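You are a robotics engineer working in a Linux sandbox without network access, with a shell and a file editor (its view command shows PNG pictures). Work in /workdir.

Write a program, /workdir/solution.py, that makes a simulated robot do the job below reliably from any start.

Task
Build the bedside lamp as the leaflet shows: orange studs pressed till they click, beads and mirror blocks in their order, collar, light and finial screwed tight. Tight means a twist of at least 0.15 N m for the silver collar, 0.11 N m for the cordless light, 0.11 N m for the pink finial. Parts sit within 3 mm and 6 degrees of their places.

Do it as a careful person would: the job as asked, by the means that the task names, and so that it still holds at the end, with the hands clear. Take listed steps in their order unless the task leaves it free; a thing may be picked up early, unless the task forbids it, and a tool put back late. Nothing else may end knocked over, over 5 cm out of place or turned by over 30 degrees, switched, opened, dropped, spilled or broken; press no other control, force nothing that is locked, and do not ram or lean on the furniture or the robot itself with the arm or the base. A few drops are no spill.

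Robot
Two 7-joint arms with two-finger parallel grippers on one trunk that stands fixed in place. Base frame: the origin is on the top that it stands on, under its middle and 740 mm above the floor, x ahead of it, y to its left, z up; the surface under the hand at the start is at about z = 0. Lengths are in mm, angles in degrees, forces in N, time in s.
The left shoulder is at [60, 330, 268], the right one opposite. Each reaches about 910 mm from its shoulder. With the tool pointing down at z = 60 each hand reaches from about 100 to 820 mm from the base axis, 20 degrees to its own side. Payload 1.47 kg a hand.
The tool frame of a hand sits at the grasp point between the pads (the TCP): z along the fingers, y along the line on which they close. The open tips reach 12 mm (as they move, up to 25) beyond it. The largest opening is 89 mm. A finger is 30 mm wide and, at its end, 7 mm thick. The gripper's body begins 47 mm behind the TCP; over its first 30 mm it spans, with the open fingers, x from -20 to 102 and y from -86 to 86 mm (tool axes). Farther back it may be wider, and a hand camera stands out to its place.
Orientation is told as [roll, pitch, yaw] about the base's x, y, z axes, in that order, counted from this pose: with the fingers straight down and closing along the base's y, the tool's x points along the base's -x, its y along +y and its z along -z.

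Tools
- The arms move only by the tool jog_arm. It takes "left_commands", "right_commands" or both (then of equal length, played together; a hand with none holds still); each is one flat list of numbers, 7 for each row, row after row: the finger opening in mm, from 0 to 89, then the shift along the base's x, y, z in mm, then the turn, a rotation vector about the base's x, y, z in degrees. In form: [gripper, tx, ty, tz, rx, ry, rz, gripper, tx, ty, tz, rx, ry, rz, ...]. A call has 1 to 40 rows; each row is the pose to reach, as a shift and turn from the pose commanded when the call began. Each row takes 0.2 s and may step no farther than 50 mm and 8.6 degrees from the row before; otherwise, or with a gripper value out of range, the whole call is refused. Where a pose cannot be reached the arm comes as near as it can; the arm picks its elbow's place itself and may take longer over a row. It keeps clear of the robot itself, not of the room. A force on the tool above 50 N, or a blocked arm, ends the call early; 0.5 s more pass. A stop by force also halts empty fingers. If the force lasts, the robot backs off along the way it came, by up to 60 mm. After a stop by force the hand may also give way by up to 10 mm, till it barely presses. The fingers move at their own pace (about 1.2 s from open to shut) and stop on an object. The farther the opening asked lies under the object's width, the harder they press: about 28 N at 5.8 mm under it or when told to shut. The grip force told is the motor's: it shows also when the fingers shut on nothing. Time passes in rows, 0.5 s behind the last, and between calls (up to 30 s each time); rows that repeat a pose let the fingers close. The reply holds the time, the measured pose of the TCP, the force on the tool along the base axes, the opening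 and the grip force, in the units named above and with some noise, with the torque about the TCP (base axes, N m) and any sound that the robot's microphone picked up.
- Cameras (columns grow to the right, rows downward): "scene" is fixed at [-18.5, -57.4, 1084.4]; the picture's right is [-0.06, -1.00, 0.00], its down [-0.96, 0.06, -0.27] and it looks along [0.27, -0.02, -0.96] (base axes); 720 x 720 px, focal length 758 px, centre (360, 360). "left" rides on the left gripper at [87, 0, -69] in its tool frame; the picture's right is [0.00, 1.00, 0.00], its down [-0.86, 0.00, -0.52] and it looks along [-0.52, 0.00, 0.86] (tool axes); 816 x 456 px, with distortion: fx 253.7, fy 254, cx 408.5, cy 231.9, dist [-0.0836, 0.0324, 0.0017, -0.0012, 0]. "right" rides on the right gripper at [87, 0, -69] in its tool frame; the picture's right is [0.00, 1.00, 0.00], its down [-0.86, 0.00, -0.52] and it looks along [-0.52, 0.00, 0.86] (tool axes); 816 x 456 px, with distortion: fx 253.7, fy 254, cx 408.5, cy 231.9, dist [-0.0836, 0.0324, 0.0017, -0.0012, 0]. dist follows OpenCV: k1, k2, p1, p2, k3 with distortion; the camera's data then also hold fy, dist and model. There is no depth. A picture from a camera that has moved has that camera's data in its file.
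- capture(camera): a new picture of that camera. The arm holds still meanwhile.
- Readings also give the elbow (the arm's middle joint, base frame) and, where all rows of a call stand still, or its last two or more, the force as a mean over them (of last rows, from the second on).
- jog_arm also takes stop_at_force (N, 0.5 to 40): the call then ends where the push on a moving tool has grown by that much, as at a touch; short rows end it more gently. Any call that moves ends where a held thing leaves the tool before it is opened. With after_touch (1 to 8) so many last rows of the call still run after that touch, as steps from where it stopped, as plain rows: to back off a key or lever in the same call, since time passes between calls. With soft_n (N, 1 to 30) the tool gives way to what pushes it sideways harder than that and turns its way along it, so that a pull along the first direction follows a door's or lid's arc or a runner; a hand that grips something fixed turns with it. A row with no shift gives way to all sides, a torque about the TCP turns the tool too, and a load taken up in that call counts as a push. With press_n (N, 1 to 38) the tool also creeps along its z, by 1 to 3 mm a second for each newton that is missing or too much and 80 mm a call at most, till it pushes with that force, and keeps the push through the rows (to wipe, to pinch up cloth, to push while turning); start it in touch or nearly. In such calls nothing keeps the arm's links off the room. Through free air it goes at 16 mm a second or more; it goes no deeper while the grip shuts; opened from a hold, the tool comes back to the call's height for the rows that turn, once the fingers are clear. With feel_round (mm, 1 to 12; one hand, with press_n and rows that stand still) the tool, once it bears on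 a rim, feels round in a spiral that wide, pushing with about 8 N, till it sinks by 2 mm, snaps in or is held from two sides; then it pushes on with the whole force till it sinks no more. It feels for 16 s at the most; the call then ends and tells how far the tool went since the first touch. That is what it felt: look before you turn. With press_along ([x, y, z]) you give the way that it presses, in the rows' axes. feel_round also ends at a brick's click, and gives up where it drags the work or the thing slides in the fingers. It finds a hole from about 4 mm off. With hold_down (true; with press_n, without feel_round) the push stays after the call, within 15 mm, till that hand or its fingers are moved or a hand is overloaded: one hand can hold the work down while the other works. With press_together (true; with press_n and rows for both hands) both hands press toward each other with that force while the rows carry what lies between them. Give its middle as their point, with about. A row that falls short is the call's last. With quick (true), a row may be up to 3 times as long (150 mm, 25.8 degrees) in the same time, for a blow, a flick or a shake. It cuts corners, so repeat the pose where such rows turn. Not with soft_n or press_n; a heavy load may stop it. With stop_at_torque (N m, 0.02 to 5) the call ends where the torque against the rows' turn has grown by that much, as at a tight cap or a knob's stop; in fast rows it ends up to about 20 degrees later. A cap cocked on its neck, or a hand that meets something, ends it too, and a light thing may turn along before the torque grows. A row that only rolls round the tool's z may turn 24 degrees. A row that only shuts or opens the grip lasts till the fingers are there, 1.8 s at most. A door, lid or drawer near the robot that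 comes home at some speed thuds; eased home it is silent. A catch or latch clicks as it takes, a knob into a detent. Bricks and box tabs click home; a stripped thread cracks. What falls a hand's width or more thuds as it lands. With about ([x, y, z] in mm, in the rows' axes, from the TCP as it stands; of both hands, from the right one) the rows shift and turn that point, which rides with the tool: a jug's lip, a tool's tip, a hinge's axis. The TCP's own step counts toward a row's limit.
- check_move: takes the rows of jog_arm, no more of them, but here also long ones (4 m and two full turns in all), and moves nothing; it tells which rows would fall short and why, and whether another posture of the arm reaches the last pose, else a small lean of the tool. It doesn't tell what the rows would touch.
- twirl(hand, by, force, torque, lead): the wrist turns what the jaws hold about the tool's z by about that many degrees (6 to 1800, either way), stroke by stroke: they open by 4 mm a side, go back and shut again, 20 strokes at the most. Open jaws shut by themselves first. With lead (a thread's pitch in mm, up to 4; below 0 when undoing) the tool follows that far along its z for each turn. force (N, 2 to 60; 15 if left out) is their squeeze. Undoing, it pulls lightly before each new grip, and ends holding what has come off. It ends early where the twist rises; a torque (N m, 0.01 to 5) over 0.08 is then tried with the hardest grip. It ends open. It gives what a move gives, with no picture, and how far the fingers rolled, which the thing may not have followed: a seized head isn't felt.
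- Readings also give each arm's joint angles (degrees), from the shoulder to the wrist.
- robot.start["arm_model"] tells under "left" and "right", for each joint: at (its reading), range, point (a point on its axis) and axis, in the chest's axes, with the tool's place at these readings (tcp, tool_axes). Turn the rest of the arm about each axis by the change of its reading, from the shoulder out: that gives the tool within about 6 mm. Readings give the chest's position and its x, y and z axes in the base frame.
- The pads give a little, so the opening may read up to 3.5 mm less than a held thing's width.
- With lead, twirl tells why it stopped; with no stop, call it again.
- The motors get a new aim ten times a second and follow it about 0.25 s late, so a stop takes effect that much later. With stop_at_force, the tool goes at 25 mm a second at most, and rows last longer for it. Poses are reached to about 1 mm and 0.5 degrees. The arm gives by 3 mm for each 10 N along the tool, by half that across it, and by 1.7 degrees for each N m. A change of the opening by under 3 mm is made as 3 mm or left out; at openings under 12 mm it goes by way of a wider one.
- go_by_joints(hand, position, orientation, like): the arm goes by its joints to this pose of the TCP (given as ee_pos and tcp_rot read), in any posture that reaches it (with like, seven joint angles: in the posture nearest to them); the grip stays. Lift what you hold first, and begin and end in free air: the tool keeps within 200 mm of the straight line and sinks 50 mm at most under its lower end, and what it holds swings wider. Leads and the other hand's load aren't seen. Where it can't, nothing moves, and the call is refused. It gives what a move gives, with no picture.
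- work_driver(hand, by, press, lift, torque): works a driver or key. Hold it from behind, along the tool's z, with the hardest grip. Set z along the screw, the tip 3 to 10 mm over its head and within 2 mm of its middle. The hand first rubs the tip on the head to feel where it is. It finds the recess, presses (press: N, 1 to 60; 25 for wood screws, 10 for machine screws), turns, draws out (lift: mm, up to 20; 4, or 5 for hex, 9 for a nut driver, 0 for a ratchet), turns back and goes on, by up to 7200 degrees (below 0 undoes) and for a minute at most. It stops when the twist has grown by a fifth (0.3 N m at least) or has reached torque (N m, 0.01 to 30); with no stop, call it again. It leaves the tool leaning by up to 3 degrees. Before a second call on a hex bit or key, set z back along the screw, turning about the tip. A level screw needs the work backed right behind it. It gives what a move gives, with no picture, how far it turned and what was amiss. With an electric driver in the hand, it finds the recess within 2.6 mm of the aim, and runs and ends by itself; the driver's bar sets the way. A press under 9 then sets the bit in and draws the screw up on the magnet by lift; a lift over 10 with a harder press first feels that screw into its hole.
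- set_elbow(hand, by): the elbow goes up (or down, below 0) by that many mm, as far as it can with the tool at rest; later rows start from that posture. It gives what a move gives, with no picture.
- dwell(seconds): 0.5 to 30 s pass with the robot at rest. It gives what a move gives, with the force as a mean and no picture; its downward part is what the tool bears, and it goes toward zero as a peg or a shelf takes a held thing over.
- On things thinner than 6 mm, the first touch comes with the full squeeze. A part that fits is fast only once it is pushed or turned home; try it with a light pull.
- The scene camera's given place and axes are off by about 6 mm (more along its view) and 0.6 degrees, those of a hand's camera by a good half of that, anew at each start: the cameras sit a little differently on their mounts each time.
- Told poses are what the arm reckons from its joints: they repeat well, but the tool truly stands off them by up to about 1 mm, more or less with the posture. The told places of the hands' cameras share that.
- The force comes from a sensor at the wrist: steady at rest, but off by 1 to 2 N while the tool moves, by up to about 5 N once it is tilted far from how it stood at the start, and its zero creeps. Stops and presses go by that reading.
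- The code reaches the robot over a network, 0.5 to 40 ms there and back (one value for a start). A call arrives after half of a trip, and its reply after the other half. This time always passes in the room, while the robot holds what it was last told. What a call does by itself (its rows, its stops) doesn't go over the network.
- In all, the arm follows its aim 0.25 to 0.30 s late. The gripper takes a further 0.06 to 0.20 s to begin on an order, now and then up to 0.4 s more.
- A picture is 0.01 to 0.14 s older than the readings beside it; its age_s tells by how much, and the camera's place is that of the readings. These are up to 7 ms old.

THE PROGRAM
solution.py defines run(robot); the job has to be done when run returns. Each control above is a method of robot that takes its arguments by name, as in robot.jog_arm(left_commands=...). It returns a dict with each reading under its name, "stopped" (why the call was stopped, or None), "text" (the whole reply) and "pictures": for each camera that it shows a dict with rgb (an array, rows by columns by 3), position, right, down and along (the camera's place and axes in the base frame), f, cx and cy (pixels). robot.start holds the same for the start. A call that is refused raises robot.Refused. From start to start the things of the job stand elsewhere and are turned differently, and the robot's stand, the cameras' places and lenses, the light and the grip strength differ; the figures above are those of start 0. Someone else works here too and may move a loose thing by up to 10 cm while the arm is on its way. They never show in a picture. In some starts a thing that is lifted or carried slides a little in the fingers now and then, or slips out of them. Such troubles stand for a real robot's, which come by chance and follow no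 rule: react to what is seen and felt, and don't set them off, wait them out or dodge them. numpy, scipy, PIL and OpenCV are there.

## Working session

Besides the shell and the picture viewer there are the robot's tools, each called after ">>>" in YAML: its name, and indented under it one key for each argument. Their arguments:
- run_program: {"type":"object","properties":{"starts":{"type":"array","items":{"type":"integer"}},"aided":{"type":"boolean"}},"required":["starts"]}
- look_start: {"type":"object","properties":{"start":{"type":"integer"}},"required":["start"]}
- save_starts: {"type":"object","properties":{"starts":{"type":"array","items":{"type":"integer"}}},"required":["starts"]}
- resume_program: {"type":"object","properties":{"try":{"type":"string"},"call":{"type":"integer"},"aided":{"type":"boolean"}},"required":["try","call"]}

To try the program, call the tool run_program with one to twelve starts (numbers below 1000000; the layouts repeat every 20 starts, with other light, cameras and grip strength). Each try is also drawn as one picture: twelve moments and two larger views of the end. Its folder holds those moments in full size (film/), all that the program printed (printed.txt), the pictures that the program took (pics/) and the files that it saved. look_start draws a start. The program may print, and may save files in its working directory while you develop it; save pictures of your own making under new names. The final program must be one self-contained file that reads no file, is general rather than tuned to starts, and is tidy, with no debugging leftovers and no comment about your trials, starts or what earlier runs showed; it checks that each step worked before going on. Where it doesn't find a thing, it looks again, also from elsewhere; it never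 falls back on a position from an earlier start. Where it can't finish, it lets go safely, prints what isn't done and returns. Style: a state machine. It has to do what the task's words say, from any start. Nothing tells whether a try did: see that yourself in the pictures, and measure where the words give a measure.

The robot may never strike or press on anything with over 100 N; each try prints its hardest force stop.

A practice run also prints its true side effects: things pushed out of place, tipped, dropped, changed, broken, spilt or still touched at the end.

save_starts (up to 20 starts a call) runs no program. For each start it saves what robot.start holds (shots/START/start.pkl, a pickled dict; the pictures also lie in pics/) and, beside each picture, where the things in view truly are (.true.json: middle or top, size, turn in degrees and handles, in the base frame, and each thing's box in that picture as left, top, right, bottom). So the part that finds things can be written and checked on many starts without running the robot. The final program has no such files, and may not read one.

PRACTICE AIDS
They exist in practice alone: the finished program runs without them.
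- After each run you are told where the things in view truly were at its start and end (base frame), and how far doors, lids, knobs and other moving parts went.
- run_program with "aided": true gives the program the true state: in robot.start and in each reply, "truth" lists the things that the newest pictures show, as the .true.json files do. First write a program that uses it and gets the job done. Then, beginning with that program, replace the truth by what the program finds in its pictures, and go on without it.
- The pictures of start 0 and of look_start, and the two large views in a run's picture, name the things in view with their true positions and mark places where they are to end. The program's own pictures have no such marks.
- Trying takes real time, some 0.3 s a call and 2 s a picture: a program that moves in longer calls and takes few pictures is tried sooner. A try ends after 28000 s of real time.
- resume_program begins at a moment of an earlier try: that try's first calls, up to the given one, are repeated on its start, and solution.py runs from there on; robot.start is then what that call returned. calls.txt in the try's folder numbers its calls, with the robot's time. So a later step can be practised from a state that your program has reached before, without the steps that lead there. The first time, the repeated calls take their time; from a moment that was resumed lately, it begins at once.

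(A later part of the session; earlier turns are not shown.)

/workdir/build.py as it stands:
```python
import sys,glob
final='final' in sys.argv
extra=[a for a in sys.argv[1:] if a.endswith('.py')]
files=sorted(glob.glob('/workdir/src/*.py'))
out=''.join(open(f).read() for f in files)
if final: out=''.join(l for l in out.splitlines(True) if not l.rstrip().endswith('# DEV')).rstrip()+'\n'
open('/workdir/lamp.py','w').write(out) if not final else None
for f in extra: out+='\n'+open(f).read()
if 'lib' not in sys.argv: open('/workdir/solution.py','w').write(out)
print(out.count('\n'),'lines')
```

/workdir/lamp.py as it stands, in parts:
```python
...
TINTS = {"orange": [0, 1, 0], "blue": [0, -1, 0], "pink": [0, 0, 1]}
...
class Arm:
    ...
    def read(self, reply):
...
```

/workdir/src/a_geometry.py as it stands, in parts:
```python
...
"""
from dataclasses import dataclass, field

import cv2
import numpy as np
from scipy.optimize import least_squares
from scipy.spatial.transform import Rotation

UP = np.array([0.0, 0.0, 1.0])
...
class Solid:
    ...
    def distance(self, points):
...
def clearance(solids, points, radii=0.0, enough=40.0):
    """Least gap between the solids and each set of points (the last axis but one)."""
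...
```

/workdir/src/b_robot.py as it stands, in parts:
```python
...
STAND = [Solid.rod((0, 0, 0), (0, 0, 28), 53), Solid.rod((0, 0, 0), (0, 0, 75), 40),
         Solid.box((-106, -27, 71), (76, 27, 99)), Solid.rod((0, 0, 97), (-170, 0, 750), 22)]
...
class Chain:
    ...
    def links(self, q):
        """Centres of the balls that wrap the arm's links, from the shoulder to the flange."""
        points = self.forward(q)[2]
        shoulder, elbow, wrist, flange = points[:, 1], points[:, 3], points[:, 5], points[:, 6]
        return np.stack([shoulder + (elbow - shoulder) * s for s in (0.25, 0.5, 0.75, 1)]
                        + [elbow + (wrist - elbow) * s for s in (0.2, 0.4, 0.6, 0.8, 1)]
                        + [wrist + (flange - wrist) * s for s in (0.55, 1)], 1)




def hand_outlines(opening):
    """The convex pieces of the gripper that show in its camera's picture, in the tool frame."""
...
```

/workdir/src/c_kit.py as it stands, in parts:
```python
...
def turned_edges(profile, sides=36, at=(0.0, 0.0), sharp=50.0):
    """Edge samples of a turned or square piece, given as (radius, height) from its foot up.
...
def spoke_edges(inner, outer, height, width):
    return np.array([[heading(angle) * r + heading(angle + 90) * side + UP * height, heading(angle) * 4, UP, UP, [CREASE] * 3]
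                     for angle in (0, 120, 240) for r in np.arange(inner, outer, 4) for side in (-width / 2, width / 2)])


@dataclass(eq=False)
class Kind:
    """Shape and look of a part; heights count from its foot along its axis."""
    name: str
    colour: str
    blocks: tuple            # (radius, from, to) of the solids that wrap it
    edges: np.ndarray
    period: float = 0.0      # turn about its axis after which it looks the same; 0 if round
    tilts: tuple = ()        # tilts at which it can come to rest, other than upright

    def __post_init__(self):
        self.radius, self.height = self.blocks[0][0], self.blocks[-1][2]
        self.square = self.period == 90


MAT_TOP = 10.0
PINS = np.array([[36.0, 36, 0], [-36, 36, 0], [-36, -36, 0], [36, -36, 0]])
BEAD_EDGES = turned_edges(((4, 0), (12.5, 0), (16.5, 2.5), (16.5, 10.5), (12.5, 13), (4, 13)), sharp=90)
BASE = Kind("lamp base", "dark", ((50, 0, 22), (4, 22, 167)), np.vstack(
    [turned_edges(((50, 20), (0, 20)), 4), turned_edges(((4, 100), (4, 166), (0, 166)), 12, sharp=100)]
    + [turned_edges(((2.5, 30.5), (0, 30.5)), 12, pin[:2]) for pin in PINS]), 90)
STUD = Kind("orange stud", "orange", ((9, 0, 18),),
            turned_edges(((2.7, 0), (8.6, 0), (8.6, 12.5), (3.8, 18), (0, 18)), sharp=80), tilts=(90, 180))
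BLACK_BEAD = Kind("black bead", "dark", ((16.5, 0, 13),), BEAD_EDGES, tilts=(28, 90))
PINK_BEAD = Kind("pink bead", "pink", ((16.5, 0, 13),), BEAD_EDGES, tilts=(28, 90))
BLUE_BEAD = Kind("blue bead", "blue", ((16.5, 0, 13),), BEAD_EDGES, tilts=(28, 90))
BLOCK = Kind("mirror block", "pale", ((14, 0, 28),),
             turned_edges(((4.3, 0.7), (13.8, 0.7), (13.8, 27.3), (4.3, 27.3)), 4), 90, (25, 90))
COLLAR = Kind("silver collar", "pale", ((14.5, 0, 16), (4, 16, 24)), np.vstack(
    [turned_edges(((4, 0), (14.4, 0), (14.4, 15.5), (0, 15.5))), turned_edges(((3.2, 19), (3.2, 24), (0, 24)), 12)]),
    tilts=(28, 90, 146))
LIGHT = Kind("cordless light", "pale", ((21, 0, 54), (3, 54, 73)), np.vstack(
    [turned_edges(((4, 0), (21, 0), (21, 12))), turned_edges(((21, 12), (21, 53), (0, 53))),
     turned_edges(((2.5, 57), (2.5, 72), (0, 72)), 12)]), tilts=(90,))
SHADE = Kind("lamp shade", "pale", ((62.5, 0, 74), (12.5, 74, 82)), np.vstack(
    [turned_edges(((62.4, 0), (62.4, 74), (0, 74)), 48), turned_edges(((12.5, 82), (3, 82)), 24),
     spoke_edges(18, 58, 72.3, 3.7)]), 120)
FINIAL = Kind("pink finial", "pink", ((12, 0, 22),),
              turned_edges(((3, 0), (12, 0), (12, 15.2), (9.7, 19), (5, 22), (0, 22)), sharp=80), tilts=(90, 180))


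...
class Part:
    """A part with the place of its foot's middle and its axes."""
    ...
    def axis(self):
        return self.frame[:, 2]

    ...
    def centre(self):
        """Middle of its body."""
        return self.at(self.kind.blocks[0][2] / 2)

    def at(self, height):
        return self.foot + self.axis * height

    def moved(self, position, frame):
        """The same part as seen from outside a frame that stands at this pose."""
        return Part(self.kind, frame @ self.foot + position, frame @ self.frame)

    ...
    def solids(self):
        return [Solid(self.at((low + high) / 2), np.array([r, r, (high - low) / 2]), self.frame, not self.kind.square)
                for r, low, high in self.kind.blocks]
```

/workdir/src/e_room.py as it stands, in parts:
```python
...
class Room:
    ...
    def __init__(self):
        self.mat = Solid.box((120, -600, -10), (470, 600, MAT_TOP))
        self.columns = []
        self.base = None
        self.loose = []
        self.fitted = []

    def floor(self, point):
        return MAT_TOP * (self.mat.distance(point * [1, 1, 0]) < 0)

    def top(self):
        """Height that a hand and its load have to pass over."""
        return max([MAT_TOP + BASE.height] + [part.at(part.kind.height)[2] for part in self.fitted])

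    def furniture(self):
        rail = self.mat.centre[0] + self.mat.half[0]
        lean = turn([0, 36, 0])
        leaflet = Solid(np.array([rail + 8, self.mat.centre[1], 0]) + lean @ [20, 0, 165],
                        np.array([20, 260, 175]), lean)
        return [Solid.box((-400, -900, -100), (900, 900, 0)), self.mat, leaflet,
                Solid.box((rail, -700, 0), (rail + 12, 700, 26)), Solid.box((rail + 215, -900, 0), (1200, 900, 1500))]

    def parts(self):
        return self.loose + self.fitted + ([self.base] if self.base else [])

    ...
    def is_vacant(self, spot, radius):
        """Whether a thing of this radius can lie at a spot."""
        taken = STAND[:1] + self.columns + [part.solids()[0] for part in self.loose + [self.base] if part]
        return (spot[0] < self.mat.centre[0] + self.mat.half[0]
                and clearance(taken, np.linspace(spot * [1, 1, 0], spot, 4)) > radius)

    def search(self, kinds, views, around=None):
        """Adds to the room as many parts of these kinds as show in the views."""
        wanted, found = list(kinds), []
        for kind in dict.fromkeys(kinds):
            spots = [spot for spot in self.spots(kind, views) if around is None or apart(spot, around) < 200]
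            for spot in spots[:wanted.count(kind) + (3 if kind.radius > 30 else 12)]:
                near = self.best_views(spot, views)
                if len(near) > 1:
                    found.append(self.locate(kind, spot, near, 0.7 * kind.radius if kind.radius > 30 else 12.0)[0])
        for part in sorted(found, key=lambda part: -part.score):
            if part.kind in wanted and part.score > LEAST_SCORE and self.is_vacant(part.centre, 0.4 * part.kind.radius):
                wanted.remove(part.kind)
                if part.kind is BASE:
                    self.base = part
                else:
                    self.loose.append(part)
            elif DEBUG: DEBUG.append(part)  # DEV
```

```bash
cd /workdir && cat src/f_arm.py src/z_dev.py dev/collect.py dev/det1.py data.py
```

```text
# ----------------------------------------------------------------------------- moving an arm

@dataclass
class Approach:
    """A straight way in to a pose, from a posture above everything on the table."""
    arm: "Arm"
    position: np.ndarray
    frame: np.ndarray
    way_out: np.ndarray
    opening: float
    entry: np.ndarray
    cost: float


class Arm:
    """One arm with its gripper and camera."""

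    def __init__(self, robot, side, room):
        self.robot, self.side, self.room = robot, side, room
        self.sign = 1 if side == "left" else -1
        self.chain = Chain(robot.start["arm_model"][side], np.array(robot.start["chest position"]))
        self.other = None
        self.load = None
        self.opening = FULL_OPEN
        self.way_out = UP
        self.read(robot.start)

    def read(self, reply):
        self.position = np.array(reply[self.side + "_ee_pos"], float)
        self.frame = Rotation.from_euler("xyz", reply[self.side + "_tcp_rot"], degrees=True).as_matrix() @ TOOL_DOWN
        self.joints = np.array(reply[self.side + "_joint angles"], float)
        self.force = np.array(reply[self.side + "_contact_force"], float)
        self.width = reply[self.side + "_grip_width"]
        self.stopped = reply["stopped"]
        self.heard = str(reply.get("heard", ""))
        self.text = reply["text"]

    def call(self, control, **arguments):
        try:
            self.read(getattr(self.robot, control)(**arguments))
        except self.robot.Refused as refusal:
            raise Setback(f"{control} was refused: {refusal}") from refusal
        trace(self, control, arguments)  # DEV

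    # Straight moves

    def rows(self, position, frame, pace):
        shift, spin = position - self.position, turn_between(self.frame, frame)
        count = int(np.ceil(max(np.linalg.norm(shift) / pace, np.linalg.norm(spin) / 8, 1)))
        shares = np.r_[np.linspace(0, 1, min(count, 39) + 1)[1:], 1][:, None]
        rows = np.c_[np.full(len(shares), self.opening), shares * shift, shares * spin]
        return {self.side + "_commands": rows.ravel().tolist()}

    def jog(self, position, frame=None, pace=40.0, **options):
        self.call("jog_arm", **self.rows(position, self.frame if frame is None else frame, pace), **options)

    def is_at(self, position, frame, within=3.0):
        return (np.linalg.norm(position - self.position) < within
                and np.linalg.norm(turn_between(self.frame, frame)) < within)

    def move(self, position, frame=None, pace=40.0, **options):
        """Goes straight to a pose and makes sure that it got there."""
        frame = self.frame if frame is None else frame
        self.jog(position, frame, pace, **options)
        if not self.is_at(position, frame):
            raise Setback(f"the {self.side} hand did not get through: {self.stopped}")

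    def can_move(self, position, frame):
        return "every row is in reach" in self.robot.check_move(**self.rows(position, frame, 40.0))["text"]

    def set_opening(self, opening):
        self.opening = float(np.clip(opening, 0, FULL_OPEN))
        self.call("jog_arm", **{self.side + "_commands": [self.opening] + [0.0] * 6})

    # Keeping clear

    def solids(self):
        """This arm as an obstacle for the other one."""
        balls = self.chain.links(self.joints[None])[0]
        return ([Solid.rod(a, b, 75) for a, b in ((self.chain.shoulder, balls[3]), (balls[3], balls[8]))]
                + [Solid.rod(balls[8], self.position + self.frame[:, 2] * 25, 110)] + self.chain.column)

    def gaps(self, q, position, frame, opening, solids):
        """Room left for the fingers and for the rest of the arm."""
        robot = STAND + self.other.solids()
        own = robot + self.chain.column
        fingers = placed(finger_points(opening), position, frame)
        rest = np.minimum(clearance(solids + own, placed(BODY, position, frame)),
                          clearance(solids + robot, self.chain.links(q), Chain.LINK_RADII))
        return np.minimum(clearance(solids, fingers), clearance(own, fingers) - 5), rest

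    def level(self, frame):
        """Height of the TCP at which the hand and its load pass over everything."""
        points = np.vstack([BODY, finger_points(20.0)] + ([self.load.points()] if self.load else []))
        return self.room.top() + 30 - (points @ np.swapaxes(frame, -1, -2))[..., 2].min(-1)

    def approaches(self, position, frame, opening, cost, solids, way_out=UP):
        """Those of the poses that the arm can come to on a straight way, the cheapest first."""
        q, fine = self.chain.solve(position, frame)
        way_out = np.broadcast_to(way_out, position.shape)
        rise = np.maximum(self.level(frame) - position[:, 2], 0) / way_out[:, 2]
        cost = cost + (np.abs(q[:, 2]) + np.abs(q[:, 4]) / 2 + np.abs(q[:, 6]) / 6) / 60
        left = np.flatnonzero(fine)
        finger_gap, body_gap, slack = np.full((3, len(q)), 40.0)
        for share in (0, 0.04, 0.1, 0.18, 0.28, 0.4, 0.52, 0.64, 0.76, 0.88, 1):
            if not len(left):
                return []
            at = position[left] + way_out[left] * (rise[left] * share)[:, None]
            q[left], fine = self.chain.follow(q[left], at, frame[left], 3)
            fingers, rest = self.gaps(q[left], at, frame[left], opening, solids)
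            finger_gap[left], body_gap[left] = np.minimum(finger_gap[left], fingers), np.minimum(body_gap[left], rest)
            slack[left] = np.minimum(slack[left], self.chain.slack(q[left]))
            left = left[fine & (fingers > 0.5) & (rest > 4) & (slack[left] > 4)]
        cost = cost + 20 / np.maximum(body_gap, 1) + 20 / np.maximum(slack, 1)
        return [Approach(self, position[i], frame[i], way_out[i], opening, q[i], cost[i])
                for i in left[np.argsort(cost[left])]]

    # Long moves

    def is_clear(self, start, end):
        """Whether the arm and its load pass everything while the joints turn evenly."""
        q = np.linspace(start, end, int(np.abs(end - start).max() / 4) + 2)
        position, frame, _, _ = self.chain.forward(q)
        furniture = self.room.furniture()
        gaps = [*self.gaps(q, position, frame, self.width, self.room.solids()),
                position[:, 2] - self.level(frame) + 28]
        if self.load:
            solids = furniture + STAND + self.chain.column + self.other.solids()
            gaps.append(clearance(solids, placed(self.load.points(), position, frame)))
        gap = np.min(gaps, 0)
        return gap.min() > min(12, gap[0] - 1, gap[-1] - 1)

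    def raised(self, q, by):
        position, frame, _, _ = self.chain.forward(q[None])
        return self.chain.follow(q[None], position + UP * by, frame, 8)[0][0]

    def rise(self):
        """Backs out the way it came in, to above everything."""
        height = self.level(self.frame) - self.position[2]
        if height > 3:
            self.move(self.position + self.way_out * height / self.way_out[2])

    def travel(self, goal):
        """Goes by the joints to a posture, over everything on the table."""
        self.rise()
        middle = self.chain.solve(np.array([[330, self.sign * 230, self.room.top() + 200]]), hand_frame(180)[None])[0][0]
        lifted = [[self.raised(self.joints, by), self.raised(goal, by)] for by in (60, 130)]
        routes = [[], lifted[0][:1], lifted[0][1:], [middle], *lifted, [lifted[1][0], middle, lifted[1][1]]]
        for route in routes:
            stops = [self.joints, *route, goal]
            if all(self.is_clear(a, b) for a, b in zip(stops, stops[1:])):
                for q in stops[1:]:
                    self.go_by_joints(q)
                return
        raise Setback(f"no free way for the {self.side} arm")

    def go_by_joints(self, q):
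        position, frame = (value[0] for value in self.chain.forward(q[None])[:2])
        if np.abs(q - self.joints).max() > 2:
            angles = Rotation.from_matrix(frame @ TOOL_DOWN).as_euler("xyz", degrees=True)
            self.call("go_by_joints", hand=self.side, position=position.tolist(), orientation=angles.tolist(),
                      like=q.tolist())
            if not self.is_at(position, frame, 6.0):
                raise Setback(f"the {self.side} arm stopped on its way: {self.stopped}")
        self.way_out = UP

    def park(self):
        position, frame = np.array([[250.0, self.sign * 520, 400]]), hand_frame(180 + self.sign * 20)[None]
        if not self.is_at(position[0], frame[0], 10.0):
            self.travel(self.chain.solve(position, frame)[0][0])


def enter(approaches):
    """Takes an arm to the start of the first approach whose way in the robot confirms."""
    for approach in sorted(approaches, key=lambda approach: approach.cost)[:8]:
        arm = approach.arm
        arm.other.park()
        try:
            arm.travel(approach.entry)
        except Setback:
            note('   travel failed', sys.exc_info()[1])  # DEV
            continue
        arm.way_out = approach.way_out
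        if arm.can_move(approach.position, approach.frame):
            return approach
        note('   way in refused', np.round(approach.position), np.round(approach.entry))  # DEV
    raise Setback("no arm can get there")
import sys, pickle, time  # DEV
TRACE = []  # DEV
def note(*words):  # DEV
    if not TRACE: TRACE.append(open('trace.txt', 'w', buffering=1))  # DEV
    print(*words, file=TRACE[0])  # DEV
def trace(arm, control, arguments):  # DEV
    extra = {k: v for k, v in arguments.items() if not k.endswith('commands') and k not in ('hand', 'position', 'orientation', 'like')}  # DEV
    rpy = Rotation.from_matrix(arm.frame @ TOOL_DOWN).as_euler('xyz', degrees=True)  # DEV
    note('      .', arm.side[0], control[:5], extra or '', np.round(arm.position, 1), np.round(rpy).astype(int), 'F', np.round(arm.force).astype(int), 'w', arm.width, np.round(arm.joints).astype(int) if control[0] == 'g' else '', arm.stopped or '', arm.heard)  # DEV
KINDS={k.name:k for k in (BASE,STUD,BLACK_BEAD,PINK_BEAD,BLUE_BEAD,BLOCK,COLLAR,LIGHT,SHADE,FINIAL)}
def run(robot):
    import json
    t0=time.time()
    room=Room(); L,R=Arm(robot,'left',room),Arm(robot,'right',room); L.other,R.other=R,L
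    truth=robot.start['truth']
    things=json.load(open('/workdir/shots/%d/pics/000_scene.true.json'%(int(__import__('os').getcwd().split('start')[-1])%20)))['things']
    for t in things:
        k=KINDS[t['name']]; c=np.array(t['centre'])
        p=Part(k,c-UP*k.height/2,upright_frame(UP,t['yaw']))
        if k is BASE: room.base=p
        else: room.loose.append(p)
    log=[]
    def cap(arm,tag):
        r=robot.capture(camera=arm.side); pic=dict(r['pictures'][arm.side])
        log.append(dict(tag=tag,side=arm.side,pic=pic,position=arm.position,frame=arm.frame,width=arm.width,truth=r.get('truth')))
    L.rise(); R.rise()
    for arm in (L,R):
        arm.other.park()
        for x,y,lean in ((290,400,16),(290,130,16),(230,130,-10),(330,400,-15)):
            ap=arm.approaches(np.array([[x,y*arm.sign,340.]]),hand_frame(180,lean)[None],89,0,room.solids())
            if not ap: print('no survey pose',x,y); continue
            enter(ap); cap(arm,'survey')
        b=room.base.foot
        for yaw,z in ((180,240),(90,330),(-90,330),(20*arm.sign,240),(180,400)):
            yy=yaw+np.array([0,-20,20,-40,40,-60,60])
            ap=arm.approaches(np.tile(b*[1,1,0]+UP*z,(len(yy),1)),np.array([hand_frame(y) for y in yy]),89,np.abs(yy-yaw)/10,room.solids())
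            try: enter(ap); cap(arm,'calib')
            except Setback as e: print('calib',yaw,e)
        for i,p in enumerate(room.loose):
            if (p.foot[1]>0)!=(arm is L): continue
            used=None
            for h in (130,100):
                yaws=np.arange(0,360,20.); fr=np.array([hand_frame(y,l) for l in (0,-20,-40,20) for y in yaws]); Y=np.tile(yaws,4); le=np.repeat([0,20,40,20],len(yaws))
                top=p.foot+UP*(p.kind.height if p.kind is SHADE else 10)
                pos=top-fr[:,:,2]*h
                cost=le/10+(0 if used is None else np.abs(np.abs(wrap(Y-used))-100)/20)
                ap=arm.approaches(pos,fr,89,cost,room.solids(),-fr[:,:,2])
                try:
                    a=enter(ap); arm.move(a.position,a.frame); cap(arm,'close %d %s'%(i,p.kind.name)); used=bearing(-a.frame[:,0])
                except Setback as e: print('close',p.kind.name,p.foot,len(ap),e)
    for v in log: v['pic']['rgb']=cv2.imencode('.png',v['pic']['rgb'])[1]
    pickle.dump(log,open('views.pkl','wb'))
    print('real time',time.time()-t0,len(log))
    print(('_'*100+'\n')*8)
import sys; sys.path.insert(0,'/workdir')
from data import *
import time
np.set_printoptions(precision=1,suppress=True,linewidth=150)
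KIT=[STUD]*4+[BLACK_BEAD]*2+[PINK_BEAD,BLUE_BEAD,COLLAR,LIGHT,FINIAL]+[BLOCK]*3
st=pickle.load(open('/workdir/shots/0/start.pkl','rb'))
for s in map(int,sys.argv[1:]):
    views,mounts=load(s,('survey','calib')); T=truths(views); ref=pickle.load(open('dev/mounts.pkl','rb'))[s]
    room=Room(); room.columns=sum((Chain(st['arm_model'][a],np.array(st['chest position'])).column for a in('left','right')),[])
    t0=time.time(); room.measure_mat(views)
    marks=[room.resting(k,p,0,0) for k in (STUD,PINK_BEAD,BLUE_BEAD) for p in room.spots(k,views)[:4]]
    ms=list(mounts.values())
    adjust([(p,room.best_views(p.centre,views,most=30),SLIDING) for p in marks],(12,10,8,6,4,3),ms)
    e1=[mounts[k].error-ref[k] for k in ref]
    room.measure_mat(views); DEBUG[:]=[None]
    room.search([BASE,SHADE],views); room.search(KIT,views)
    adjust([(p,room.best_views(p.centre,views,[p],30),SLIDING) for p in room.parts() if p.tilt<1],(3,2,2,2),ms)
    print(s,'cal',*e1,'->',*[mounts[k].error-ref[k] for k in ref],round(time.time()-t0))
    o=[]
    for t in T:
        c=[p for p in room.parts() if p.kind is KINDS[t['name']]]
        p=min(c,key=lambda p:apart(p.at(p.kind.height/2),t['centre'])) if c else None
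        d=apart(p.at(p.kind.height/2),t['centre']) if p else 999
        o.append('%s %.1f %.2f'%(t['name'].split()[-1][:4],d,p.score if p else 0)+(' T%d/%d'%(p.tilt,t['tilt']) if p and (p.tilt>1 or t['tilt']>1) else '')+(' !!!' if d>4 or abs(p.tilt-t['tilt'])>10 else ''))
    print('   ',' | '.join(o))
    print('    rejected',[(p.kind.name.split()[-1],round(p.score,2),p.centre[:2].round().tolist()) for p in DEBUG[1:4]])
import pickle,cv2,numpy as np,glob
import lamp; from lamp import *
KINDS={'lamp base':BASE,'orange gem stud':STUD,'black bead':BLACK_BEAD,'pink bead':PINK_BEAD,'blue bead':BLUE_BEAD,'mirror block':BLOCK,'silver collar':COLLAR,'cordless light':LIGHT,'lamp shade':SHADE,'pink finial':FINIAL}
RUNS={int(f.split('start')[1].split('/')[0]):f for f in sorted(glob.glob('/workdir/runs/01[34]*/views.pkl'))}
def load(s,tags=('survey','calib','close'),cal=False):
    mounts={'left':Mount(),'right':Mount()}; out=[]
    if cal:
        for k,e in pickle.load(open('/workdir/dev/mounts.pkl','rb'))[s].items(): mounts[k].error=e.copy()
    for v in pickle.load(open(RUNS.get(s,s),'rb')):
        if not v['tag'].startswith(tags): continue
        pic=dict(v['pic']); pic['rgb']=cv2.imdecode(pic['rgb'],1)
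        w=View(pic,mounts[v['side']],[placed(p,v['position'],v['frame']) for p in hand_outlines(v['width'])])
        w.tag=v['tag']; w.truth=v['truth']; w.side=v['side']; w.raw=pic['rgb']; w.hand=(v['position'],v['frame']); out.append(w)
    return out,mounts
def truths(views):
    T=[]
    for v in views:
        for t in v.truth:
            if t['name'] in KINDS and not any(u['name']==t['name'] and (np.linalg.norm(np.subtract(u['centre'],t['centre']))<15 or t['name']=='cordless light') for u in T): T.append(t)
    return T
def part_of(t):
    k=KINDS[t['name']]; c=np.array(t['centre'],float); return Part(k,np.array([c[0],c[1],t['foot_top_z'][0]]),upright_frame(UP,t['yaw']))
def draw(view,parts,centre,radius,S=250):
    u=view.project(np.array(centre,float)); r=radius*254/np.linalg.norm(view.position-centre); k=S/(2*r)
    im=cv2.warpAffine(view.raw[...,::-1],np.array([[k,0,S/2-k*u[0]],[0,k,S/2-k*u[1]]]),(S,S),flags=cv2.INTER_CUBIC)
    for p in parts:
        for px in view.outline(p)[1]: cv2.circle(im,tuple(np.round(((px-u)*k+S/2)*8).astype(int)),8,(0,255,0),-1,cv2.LINE_AA,3)
    return im
def sheet(ims,n,f='/workdir/pics/m.png'):
    ims=list(ims)
    while len(ims)%n: ims.append(ims[0]*0)
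    cv2.imwrite(f,np.vstack([np.hstack(ims[i:i+n]) for i in range(0,len(ims),n)]))
def agreement(p,vs): return rate(p,vs).score
```

```bash
cd /workdir && export OMP_NUM_THREADS=1 OPENBLAS_NUM_THREADS=1 && sed -i 's/room.resting(k,p,0,0)/resting(k,p,room.floor(p))/' dev/det1.py && python build.py lib && (python dev/det1.py 0 2 3 9 10 > /tmp/a.txt 2>&1 & python dev/det1.py 12 16 17 18 > /tmp/b.txt 2>&1; wait); cat /tmp/a.txt /tmp/b.txt; cat dev/close0.py; cat tt.py; ls runs
```

```text
919 lines
0 cal [-1.8  1.2  2.6  0.3  0.3 -0. ] [ 0.7 -2.1 -2.4 -0.4  0.   0.2] -> [-0.4  0.5  0.5  0.1  0.1 -0.1] [-0.2 -2.4 -1.9 -0.4  0.1  0.2] 30
    base 1.2 0.42 | bead 1.5 0.67 | bloc 1.5 0.46 | bead 1.4 0.66 | bloc 1.6 0.56 | bead 999.0 0.00 !!! | bloc 1.3 0.47 | bead 144.4 0.67 !!! | shad 0.5 0.60 | stud 0.2 0.55 | stud 1.7 0.52 | stud 1.2 0.52 | stud 1.1 0.57 | coll 1.0 0.46 | ligh 2.9 0.50 T89/90 | fini 1.2 0.51
    rejected [('shade', np.float64(0.2), [356.0, -363.0]), ('base', np.float64(0.16), [147.0, -389.0]), ('base', np.float64(0.14), [366.0, -417.0])]
2 cal [-0.4 -1.1 -0.6 -0.2  0.1 -0. ] [ 0.4  0.7  0.5  0.2 -0.  -0.1] -> [-0.1  0.2 -0.4  0.  -0.   0.1] [ 0.2  0.2  0.4  0.1 -0.  -0. ] 27
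    base 0.9 0.44 | bead 0.6 0.66 | bloc 1.4 0.51 | bead 999.0 0.00 !!! | bloc 1.4 0.51 | bead 1.1 0.61 | bloc 1.3 0.63 | bead 155.1 0.63 T31/0 !!! | shad 0.8 0.60 | stud 1.9 0.43 | stud 1.3 0.49 | stud 0.8 0.76 | stud 0.9 0.60 | coll 0.8 0.61 | ligh 1.1 0.56 T90/90 | fini 1.6 0.57
    rejected [('base', np.float64(0.16), [147.0, -389.0]), ('shade', np.float64(0.15), [403.0, -231.0]), ('base', np.float64(0.15), [391.0, -287.0])]
3 cal [ 0.4 -0.2  0.6 -0.  -0.  -0.1] [-0.1 -0.9  1.1 -0.2 -0.   0.2] -> [-0.6 -1.   0.5 -0.1  0.1  0. ] [ 0.2  0.2  0.7  0.  -0.   0.1] 33
    base 1.0 0.37 | bead 4.0 0.53 | bloc 2.4 0.45 | bead 2.1 0.66 | bloc 2.4 0.45 | bead 999.0 0.00 !!! | bloc 2.5 0.56 | bead 290.7 0.64 !!! | shad 1.2 0.54 | stud 1.7 0.49 | stud 1.8 0.61 | stud 1.9 0.49 T0/90 !!! | stud 2.3 0.60 | coll 1.4 0.43 | ligh 2.3 0.48 T90/90 | fini 2.5 0.51
    rejected [('shade', np.float64(0.15), [242.0, -322.0]), ('base', np.float64(0.14), [232.0, -370.0]), ('shade', np.float64(0.13), [477.0, -79.0])]
9 cal [ 0.4 -1.4 -0.3 -0.2 -0.  -0.1] [-0.2 -0.3 -0.3 -0.   0.  -0.1] -> [ 0.  -0.9  0.3 -0.1  0.  -0.1] [-0.1 -1.3  0.3 -0.2  0.  -0. ] 32
    base 1.3 0.47 | bead 1.2 0.64 | bloc 1.9 0.52 | bead 0.7 0.63 | bloc 1.4 0.55 | bead 999.0 0.00 !!! | bloc 1.6 0.68 | bead 268.3 0.84 !!! | shad 1.4 0.62 | stud 1.5 0.64 | stud 1.3 0.68 | stud 1.0 0.57 | stud 1.6 0.77 | coll 0.9 0.44 | ligh 0.8 0.54 T90/90 | fini 1.5 0.63
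    rejected [('base', np.float64(0.21), [388.0, -442.0]), ('shade', np.float64(0.16), [369.0, -447.0]), ('shade', np.float64(0.14), [475.0, -208.0])]
10 cal [-0.1  0.3 -0.1  0.1  0.  -0.1] [ 0.2 -0.8 -0.1 -0.1 -0.   0. ] -> [ 0.7  0.8  0.2  0.2 -0.1 -0. ] [ 0.1 -0.   0.6  0.  -0.   0.1] 29
    base 0.6 0.42 | bead 1.5 0.62 | bloc 0.4 0.48 | bead 2.5 0.65 | bloc 0.5 0.52 | bead 1.1 0.62 | bloc 0.7 0.57 | bead 0.1 0.60 | shad 0.6 0.65 | stud 1.4 0.69 | stud 1.1 0.53 | stud 1.0 0.65 T179/180 | stud 0.6 0.73 | coll 0.4 0.44 | ligh 0.3 0.53 T90/90 | fini 0.7 0.56
    rejected [('shade', np.float64(0.21), [290.0, -238.0]), ('base', np.float64(0.19), [420.0, -308.0]), ('shade', np.float64(0.16), [359.0, -184.0])]
12 cal [ 0.5 -0.7  0.4 -0.  -0.1  0. ] [ 0.9  1.6  0.5  0.2 -0.  -0. ] -> [-0.3 -0.3  0.9  0.   0.   0.1] [ 0.3  0.5  0.8  0.1 -0.   0. ] 30
    base 2.8 0.39 | bead 0.8 0.73 | bloc 0.7 0.46 | bead 999.0 0.00 !!! | bloc 0.7 0.62 | bead 0.6 0.59 | bloc 0.3 0.48 | bead 123.4 0.77 !!! | shad 1.2 0.60 | stud 3.5 0.44 T90/90 | stud 0.1 0.45 T90/0 !!! | stud 0.9 0.71 | stud 0.8 0.75 | coll 0.6 0.51 | ligh 1.3 0.57 T90/90 | fini 1.0 0.62
    rejected [('base', np.float64(0.2), [440.0, -451.0]), ('base', np.float64(0.19), [440.0, -451.0]), ('base', np.float64(0.15), [145.0, -387.0])]
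16 cal [ 0.6  0.3  1.   0.2 -0.  -0. ] [-0.7  2.   1.   0.4  0.2 -0.1] -> [ 0.9 -0.4  0.6  0.  -0.1 -0. ] [-0.6 -0.1  0.2  0.   0.1 -0.1] 30
    base 0.7 0.44 | bead 0.4 0.75 | bloc 1.2 0.62 | bead 0.4 0.60 | bloc 1.3 0.48 | bead 999.0 0.00 !!! | bloc 0.9 0.49 | bead 90.2 0.75 !!! | shad 0.7 0.67 | stud 0.5 0.48 | stud 0.4 0.54 | stud 0.1 0.66 | stud 0.9 0.58 | coll 0.4 0.53 | ligh 0.4 0.53 T90/90 | fini 1.7 0.55
    rejected [('shade', np.float64(0.18), [331.0, -241.0]), ('base', np.float64(0.14), [248.0, 285.0]), ('base', np.float64(0.13), [365.0, -275.0])]
17 cal [-0.2 -0.9  0.  -0.2  0.1  0. ] [ 1.2  0.2  1.   0.1 -0.1 -0.1] -> [-0.4 -1.2  0.3 -0.2  0.1  0. ] [-0.1  0.   0.3 -0.   0.1 -0.1] 32
    base 0.8 0.42 | bead 1.6 0.75 | bloc 1.6 0.72 | bead 1.4 0.72 | bloc 1.4 0.63 | bead 999.0 0.00 !!! | bloc 1.6 0.55 | bead 125.4 0.75 !!! | shad 1.1 0.65 | stud 2.0 0.61 | stud 1.1 0.60 | stud 1.1 0.58 | stud 1.7 0.73 | coll 1.5 0.39 | ligh 0.8 0.65 T90/90 | fini 2.4 0.68
    rejected [('shade', np.float64(0.64), [335.0, -373.0]), ('base', np.float64(0.22), [367.0, -369.0]), ('base', np.float64(0.2), [341.0, -369.0])]
18 cal [ 0.1 -0.   1.   0.   0.1 -0. ] [-0.5 -1.4 -0.3 -0.2  0.1  0.1] -> [ 0.2 -0.7  0.7 -0.1  0.1 -0. ] [-0.2  0.5  0.6  0.  -0.   0.1] 32
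    base 2.5 0.41 | bead 3.6 0.72 | bloc 2.4 0.57 | bead 1.9 0.65 | bloc 2.4 0.51 | bead 999.0 0.00 !!! | bloc 2.5 0.56 | bead 203.6 0.82 !!! | shad 1.9 0.53 | stud 2.3 0.62 | stud 2.2 0.62 | stud 1.7 0.65 | stud 1.7 0.67 | coll 0.4 0.49 T147/146 | ligh 2.7 0.49 T89/90 | fini 2.2 0.58
    rejected [('shade', np.float64(0.19), [407.0, -353.0]), ('base', np.float64(0.16), [429.0, -418.0]), ('base', np.float64(0.12), [144.0, -388.0])]
import sys; sys.path.insert(0,'/workdir')
from data import *
np.set_printoptions(precision=1,suppress=True,linewidth=150)
ims=[]; stat={}
kinds=sys.argv[1].split(',')
for s in RUNS:
    views,_=load(s,('survey','close'),True); room=Room(); room.measure_mat([v for v in views if v.tag=='survey'])
    tags=dict.fromkeys(v.tag for v in views if v.tag!='survey'); E=[]
    for tag in tags:
        name=tag.split(' ',2)[2]
        if not any(k in name for k in kinds): continue
        vs=[v for v in views if v.tag==tag]; aim=vs[-1].hand[0]+vs[-1].hand[1][:,2]*100
        ts=[[t for t in v.truth if t['name']==name] for v in vs]
        if not all(ts): continue
        ts=[min(x,key=lambda t:np.linalg.norm(t['centre']-aim)) for x in ts]; t=ts[-1]
        if apart(ts[0]['centre'],t['centre'])>1: continue
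        k=KINDS[name]; RESULTS=room.locate(k,np.array(t['centre'])+[1,-1,0],vs,8 if k is not LIGHT else 12); p=RESULTS[0]
        other=max([q.evidence for q in RESULTS if angle_between(q.axis,p.axis)>40]+[0])/p.evidence
        d=apart(p.at(k.height/2),t['centre']); bad=abs(p.tilt-t['tilt'])>8
        stat.setdefault(name,[]).append((d,p.score,1-other,p.points()[:,2].min()-t['foot_top_z'][0]))
        if bad or other>0.75 or t['tilt']>2 and k is not LIGHT or d>3:
            print(s,name,t['centre'],'true',t['tilt'],'got',round(p.tilt),'d %.1f score %.2f other %.2f'%(d,p.score,other),'BAD'*int(bad))
            if bad or other>0.75: ims+=[draw(v,[p],p.centre,k.radius*1.5+3,180) for v in vs]
for n,a in stat.items(): a=np.array(a); print(n,len(a),'d max %.1f score min %.2f med %.2f margin min %.2f med %.2f dz %.1f..%.1f'%(a[:,0].max(),a[:,1].min(),np.median(a[:,1]),a[:,2].min(),np.median(a[:,2]),a[:,3].min(),a[:,3].max()))
if ims: sheet(ims[:32],8,'/workdir/pics/m%s.png'%(sys.argv[2] if len(sys.argv)>2 else ''))
import json,sys
for s in map(int,sys.argv[1:]):
    d=json.load(open(f'shots/{s}/pics/000_scene.true.json'))
    print('start',s,[k for k in d if k!='things'])
    for t in d['things']:
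        print('  ',t['name'].ljust(15),t['centre'],t['size'],t['yaw'],t['tilt'],t['foot_top_z'],{k:v for k,v in t.items() if k not in('name','centre','size','yaw','tilt','foot_top_z','box')})
002_start18
003_start0
004_start0
005_start0
006_start0
007_start0
008_start0
009_start0
010_start0
011_start0
012_start9
013_start0
014_start10
014_start12
014_start16
014_start17
014_start18
014_start2
014_start3
014_start5
014_start9
```

View /workdir/start0/pics/000_scene.png

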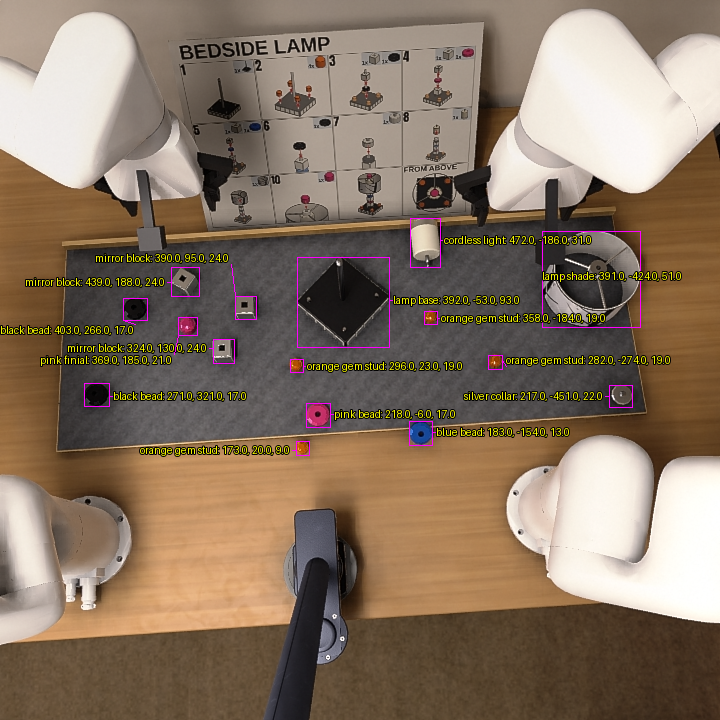

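```bash
cd /workdir && python - <<'EOF'
import re
def sub(f,a,b,n=1):
    s=open(f).read(); assert a in s,(f,a); open(f,'w').write(s.replace(a,b,n))
sub('src/a_geometry.py','from dataclasses import dataclass, field\n','from dataclasses import dataclass, field\nfrom itertools import product\n')
sub('src/a_geometry.py','from scipy.optimize import least_squares\n','')
sub('src/b_robot.py','for s in (0.55, 1)], 1)\n\n\n\n\n','for s in (0.55, 1)], 1)\n\n\n')
s=open('src/c_kit.py').read()
i=s.index('@dataclass(eq=False)\nclass Kind'); j=s.index('@dataclass(eq=False)\nclass Part')
s=s[:i]+'''@dataclass(eq=False)
class Kind:
    """Shape and look of a part; heights count from its foot along its axis."""
    name: str
    colour: str
    blocks: tuple            # (radius, from, to) of the solids that wrap it
    edges: np.ndarray
    period: int = 0          # turn about its axis after which it looks the same; 0 if round
    tilts: tuple = ()        # tilts at which it can come to rest, other than upright
    wobble: float = 5.0      # tilt from which it still falls back on its foot
    grip: float = 0.0        # height that goes between the pads
    depth: float = 0.0       # how far the finger tips reach beyond that
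    width: float = 0.0       # the opening that it is held with

    def __post_init__(self):
        self.radius, self.height = self.blocks[0][0], self.blocks[-1][2]
        self.square = self.period == 90


def bead(colour, look):
    edges = turned_edges(((4, 0), (12.5, 0), (16.5, 2.5), (16.5, 10.5), (12.5, 13), (4, 13)), sharp=90)
    return Kind(colour + " bead", look, ((16.5, 0, 13),), edges, tilts=(28, 90), wobble=40, grip=6.5, depth=4.5, width=31.5)


MAT_TOP = 10.0
PLATE_TOP, POST_TOP = 22.0, 167.0
PINS = np.array([[36.0, 36, 0], [-36, 36, 0], [-36, -36, 0], [36, -36, 0]])
BASE = Kind("lamp base", "dark", ((50, 0, PLATE_TOP), (4, PLATE_TOP, POST_TOP)), np.vstack(
    [turned_edges(((50, 20), (0, 20)), 4), turned_edges(((4, 100), (4, 166), (0, 166)), 12, sharp=100)]
    + [turned_edges(((2.5, 30.5), (0, 30.5)), 12, pin[:2]) for pin in PINS]), period=90)
STUD = Kind("orange stud", "orange", ((9, 0, 18),),
            turned_edges(((2.7, 0), (8.6, 0), (8.6, 12.8), (3.8, 18), (0, 18)), sharp=80),
            tilts=(90, 180), wobble=28, grip=8, depth=4.5, width=17.3)
BLACK_BEAD, PINK_BEAD, BLUE_BEAD = bead("black", "dark"), bead("pink", "pink"), bead("blue", "blue")
BLOCK = Kind("mirror block", "pale", ((14, 0, 28),), turned_edges(((4.3, 0.7), (13.8, 0.7), (13.8, 27.3), (4.3, 27.3)), 4),
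             period=90, tilts=(25, 90), wobble=25, grip=14, depth=11.5, width=27.9)
COLLAR = Kind("silver collar", "pale", ((14.5, 0, 16), (4, 16, 24)), np.vstack(
    [turned_edges(((4, 0), (14.4, 0), (14.4, 15.5), (0, 15.5))), turned_edges(((3.2, 19), (3.2, 24), (0, 24)), 12)]),
    tilts=(28, 90, 146), wobble=36, grip=8, depth=5, width=27.5)
LIGHT = Kind("cordless light", "pale", ((21, 0, 54), (3, 54, 73)), np.vstack(
    [turned_edges(((4, 0), (21, 0), (21, 12))), turned_edges(((21, 12), (21, 53), (0, 53))),
     turned_edges(((2.5, 57), (2.5, 72), (0, 72)), 12)]), tilts=(90,), grip=38, depth=10, width=39.5)
SHADE = Kind("lamp shade", "pale", ((62.5, 0, 74), (12.5, 74, 82)), np.vstack(
    [turned_edges(((62.4, 0), (62.4, 74), (0, 74)), 48), turned_edges(((12.5, 82), (3, 82)), 24),
     spoke_edges(18, 58, 72.3, 3.7)]), period=120, grip=79.5, depth=4.5, width=24.0)
FINIAL = Kind("pink finial", "pink", ((12, 0, 22),),
              turned_edges(((3, 0), (12, 0), (12, 15.5), (4, 22), (0, 22)), sharp=80),
              tilts=(90, 180), wobble=30, grip=8, depth=5, width=23.0)


@dataclass(eq=False)
class Step:
    """One step of the leaflet."""
    kind: Kind
    place: np.ndarray        # of the part's foot, in the axes of the lamp's base
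    lead_in: float           # how far over that place it meets its pin or post
    twist: float = 0.0       # N m to which it is screwed, somewhat over the least that is asked


STACK = ((BLACK_BEAD, 22), (BLOCK, 35), (PINK_BEAD, 63), (BLOCK, 76), (BLUE_BEAD, 104), (BLOCK, 117), (BLACK_BEAD, 145))
LEAFLET = ([Step(STUD, pin + UP * PLATE_TOP, 9.5) for pin in PINS]
           + [Step(kind, UP * height, POST_TOP - height) for kind, height in STACK]
           + [Step(COLLAR, UP * 158, 9, twist=0.21), Step(LIGHT, UP * 174, 8, twist=0.16),
              Step(SHADE, UP * 158, 18), Step(FINIAL, UP * 240, 6, twist=0.16)])


'''+s[j:]
open('src/c_kit.py','w').write(s)

f='src/e_room.py'
sub(f,'''        self.fitted = []

    def floor(self, point):
        return MAT_TOP * (self.mat.distance(point * [1, 1, 0]) < 0)
''','''        self.built = []      # in the axes of the base, so that they move with it

    @property
    def fitted(self):
        return [part.moved(self.base.foot, self.base.frame) for part in self.built] if self.base else []

    def place_of(self, step):
        return Part(step.kind, step.place, np.eye(3)).moved(self.base.foot, self.base.frame)

    def floor(self, point):
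        """Height of what lies under a point: the table, the mat or the base's plate."""
        below = point * [1, 1, 0]
        height = MAT_TOP * (self.mat.distance(below) < 0)
        if self.base:
            height = height + PLATE_TOP * (self.base.solids()[0].distance(below + UP * (MAT_TOP + 5)) < 0)
        return height
''')
sub(f,'''return max([MAT_TOP + BASE.height] + [part.at(part.kind.height)[2] for part in self.fitted])''','''return MAT_TOP + max([POST_TOP] + [part.at(part.kind.height)[2] for part in self.built])''')
sub(f,'''np.array([20, 260, 175]), lean)''','''np.array([20, 330, 175]), lean)''')
sub(f,'''        taken = STAND[:1] + self.columns + [part.solids()[0] for part in self.loose + [self.base] if part]
        return (spot[0] < self.mat.centre[0] + self.mat.half[0]
                and clearance(taken, np.linspace(spot * [1, 1, 0], spot, 4)) > radius)
''','''        taken = STAND[:1] + self.columns + [part.solids()[-1 if part is self.base else 0] for part in self.parts()
                                            if part is self.base or part.foot[2] < 60]
        return (spot[0] < self.mat.centre[0] + self.mat.half[0]
                and clearance(taken, np.linspace(spot * [1, 1, 0], spot, 4)) > radius)
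''')
sub(f,'sorted(found, key=lambda part: -part.score):','sorted(found, key=lambda part: (part.kind.colour not in TINTS, -part.score)):')
EOF
export OMP_NUM_THREADS=1 OPENBLAS_NUM_THREADS=1; python build.py lib && (python dev/det1.py 0 2 3 9 10 > /tmp/a.txt 2>&1 & python dev/det1.py 12 16 17 18 > /tmp/b.txt 2>&1; wait); cat /tmp/a.txt /tmp/b.txt | grep -v "^[0-9]* cal" | sed 's/np.float64//g' | cut -c1-330
```

```text
955 lines
    base 1.2 0.42 | bead 1.5 0.67 | bloc 1.5 0.46 | bead 1.5 0.66 | bloc 1.5 0.56 | bead 1.1 0.58 T31/28 | bloc 1.3 0.47 | bead 1.3 0.52 | shad 0.5 0.60 | stud 0.2 0.55 | stud 1.7 0.51 | stud 1.3 0.53 | stud 1.2 0.56 | coll 1.1 0.46 | ligh 2.9 0.50 T89/90 | fini 1.2 0.52
    rejected [('shade', (0.2), [356.0, -363.0]), ('base', (0.16), [147.0, -389.0]), ('base', (0.14), [366.0, -417.0])]
    base 0.8 0.45 | bead 0.6 0.65 | bloc 1.5 0.51 | bead 1.5 0.57 T31/34 | bloc 1.4 0.51 | bead 1.1 0.61 | bloc 1.3 0.63 | bead 1.4 0.58 | shad 0.8 0.60 | stud 2.0 0.42 | stud 1.2 0.48 | stud 0.9 0.75 | stud 0.9 0.61 | coll 0.8 0.61 | ligh 1.1 0.56 T90/90 | fini 1.6 0.57
    rejected [('shade', (0.16), [401.0, -237.0]), ('base', (0.16), [147.0, -388.0]), ('base', (0.15), [391.0, -287.0])]
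    base 1.0 0.37 | bead 4.1 0.53 !!! | bloc 2.4 0.45 | bead 2.1 0.66 | bloc 2.4 0.45 | bead 2.7 0.63 | bloc 2.6 0.55 | bead 1.8 0.51 | shad 1.2 0.54 | stud 1.7 0.49 | stud 1.8 0.60 | stud 1.9 0.49 T0/90 !!! | stud 2.2 0.60 | coll 1.4 0.43 | ligh 2.4 0.48 T90/90 | fini 2.5 0.52
    rejected [('shade', (0.15), [242.0, -322.0]), ('base', (0.14), [232.0, -370.0]), ('shade', (0.13), [473.0, -79.0])]
    base 1.3 0.47 | bead 1.2 0.64 | bloc 1.9 0.52 | bead 0.6 0.63 | bloc 1.4 0.55 | bead 0.8 0.80 | bloc 1.6 0.68 | bead 1.3 0.64 | shad 1.3 0.62 | stud 1.5 0.64 | stud 1.2 0.68 | stud 1.0 0.56 | stud 1.6 0.77 | coll 0.9 0.44 | ligh 0.8 0.54 T90/90 | fini 1.5 0.64
    rejected [('base', (0.22), [388.0, -442.0]), ('shade', (0.16), [369.0, -447.0]), ('shade', (0.14), [475.0, -208.0])]
    base 0.6 0.43 | bead 1.5 0.62 | bloc 0.4 0.48 | bead 2.6 0.65 | bloc 0.4 0.52 | bead 1.1 0.62 | bloc 0.7 0.57 | bead 0.1 0.59 | shad 0.6 0.65 | stud 1.6 0.69 | stud 1.1 0.52 | stud 1.0 0.65 T179/180 | stud 0.6 0.72 | coll 0.4 0.44 | ligh 0.3 0.53 T90/90 | fini 0.6 0.57
    rejected [('shade', (0.21), [290.0, -238.0]), ('base', (0.2), [420.0, -308.0]), ('shade', (0.15), [323.0, -219.0])]
    base 2.7 0.39 | bead 0.7 0.73 | bloc 0.7 0.46 | bead 1.1 0.69 | bloc 0.7 0.62 | bead 0.6 0.59 | bloc 0.3 0.48 | bead 1.4 0.64 | shad 1.2 0.60 | stud 3.4 0.44 T90/90 | stud 0.0 0.45 T90/0 !!! | stud 0.9 0.70 | stud 0.7 0.75 | coll 0.6 0.51 | ligh 1.3 0.57 T90/90 | fini 0.9 0.62
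    rejected [('base', (0.2), [440.0, -451.0]), ('base', (0.19), [440.0, -451.0]), ('base', (0.15), [145.0, -387.0])]
    base 0.7 0.44 | bead 0.4 0.75 | bloc 1.2 0.62 | bead 0.4 0.60 | bloc 1.3 0.47 | bead 0.7 0.76 T26/25 | bloc 0.8 0.49 | bead 0.7 0.72 | shad 0.6 0.67 | stud 0.5 0.47 | stud 0.3 0.53 | stud 0.1 0.65 | stud 0.8 0.57 | coll 0.4 0.53 | ligh 0.4 0.53 T90/90 | fini 1.3 0.59
    rejected [('shade', (0.18), [333.0, -242.0]), ('base', (0.14), [248.0, 285.0]), ('base', (0.13), [365.0, -275.0])]
    base 0.8 0.42 | bead 1.6 0.75 | bloc 1.7 0.72 | bead 1.5 0.72 | bloc 1.5 0.63 | bead 2.4 0.73 T33/31 | bloc 1.7 0.55 | bead 1.7 0.73 | shad 1.0 0.65 | stud 2.8 0.51 T90/0 !!! | stud 1.1 0.59 | stud 1.1 0.57 | stud 1.7 0.72 | coll 1.4 0.39 | ligh 0.8 0.65 T90/90 | fini 2.4 0.72
    rejected [('shade', (0.64), [335.0, -373.0]), ('base', (0.22), [366.0, -368.0]), ('base', (0.2), [341.0, -369.0])]
    base 2.6 0.41 | bead 3.5 0.72 | bloc 2.4 0.57 | bead 2.0 0.65 | bloc 2.5 0.51 | bead 2.6 0.79 | bloc 2.5 0.56 | bead 2.0 0.61 | shad 2.0 0.52 | stud 2.3 0.61 | stud 2.2 0.61 | stud 1.7 0.65 | stud 1.8 0.66 | coll 0.4 0.49 T147/146 | ligh 2.7 0.49 T89/90 | fini 2.2 0.60
    rejected [('shade', (0.19), [404.0, -354.0]), ('base', (0.16), [429.0, -418.0]), ('base', (0.12), [143.0, -388.0])]
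```

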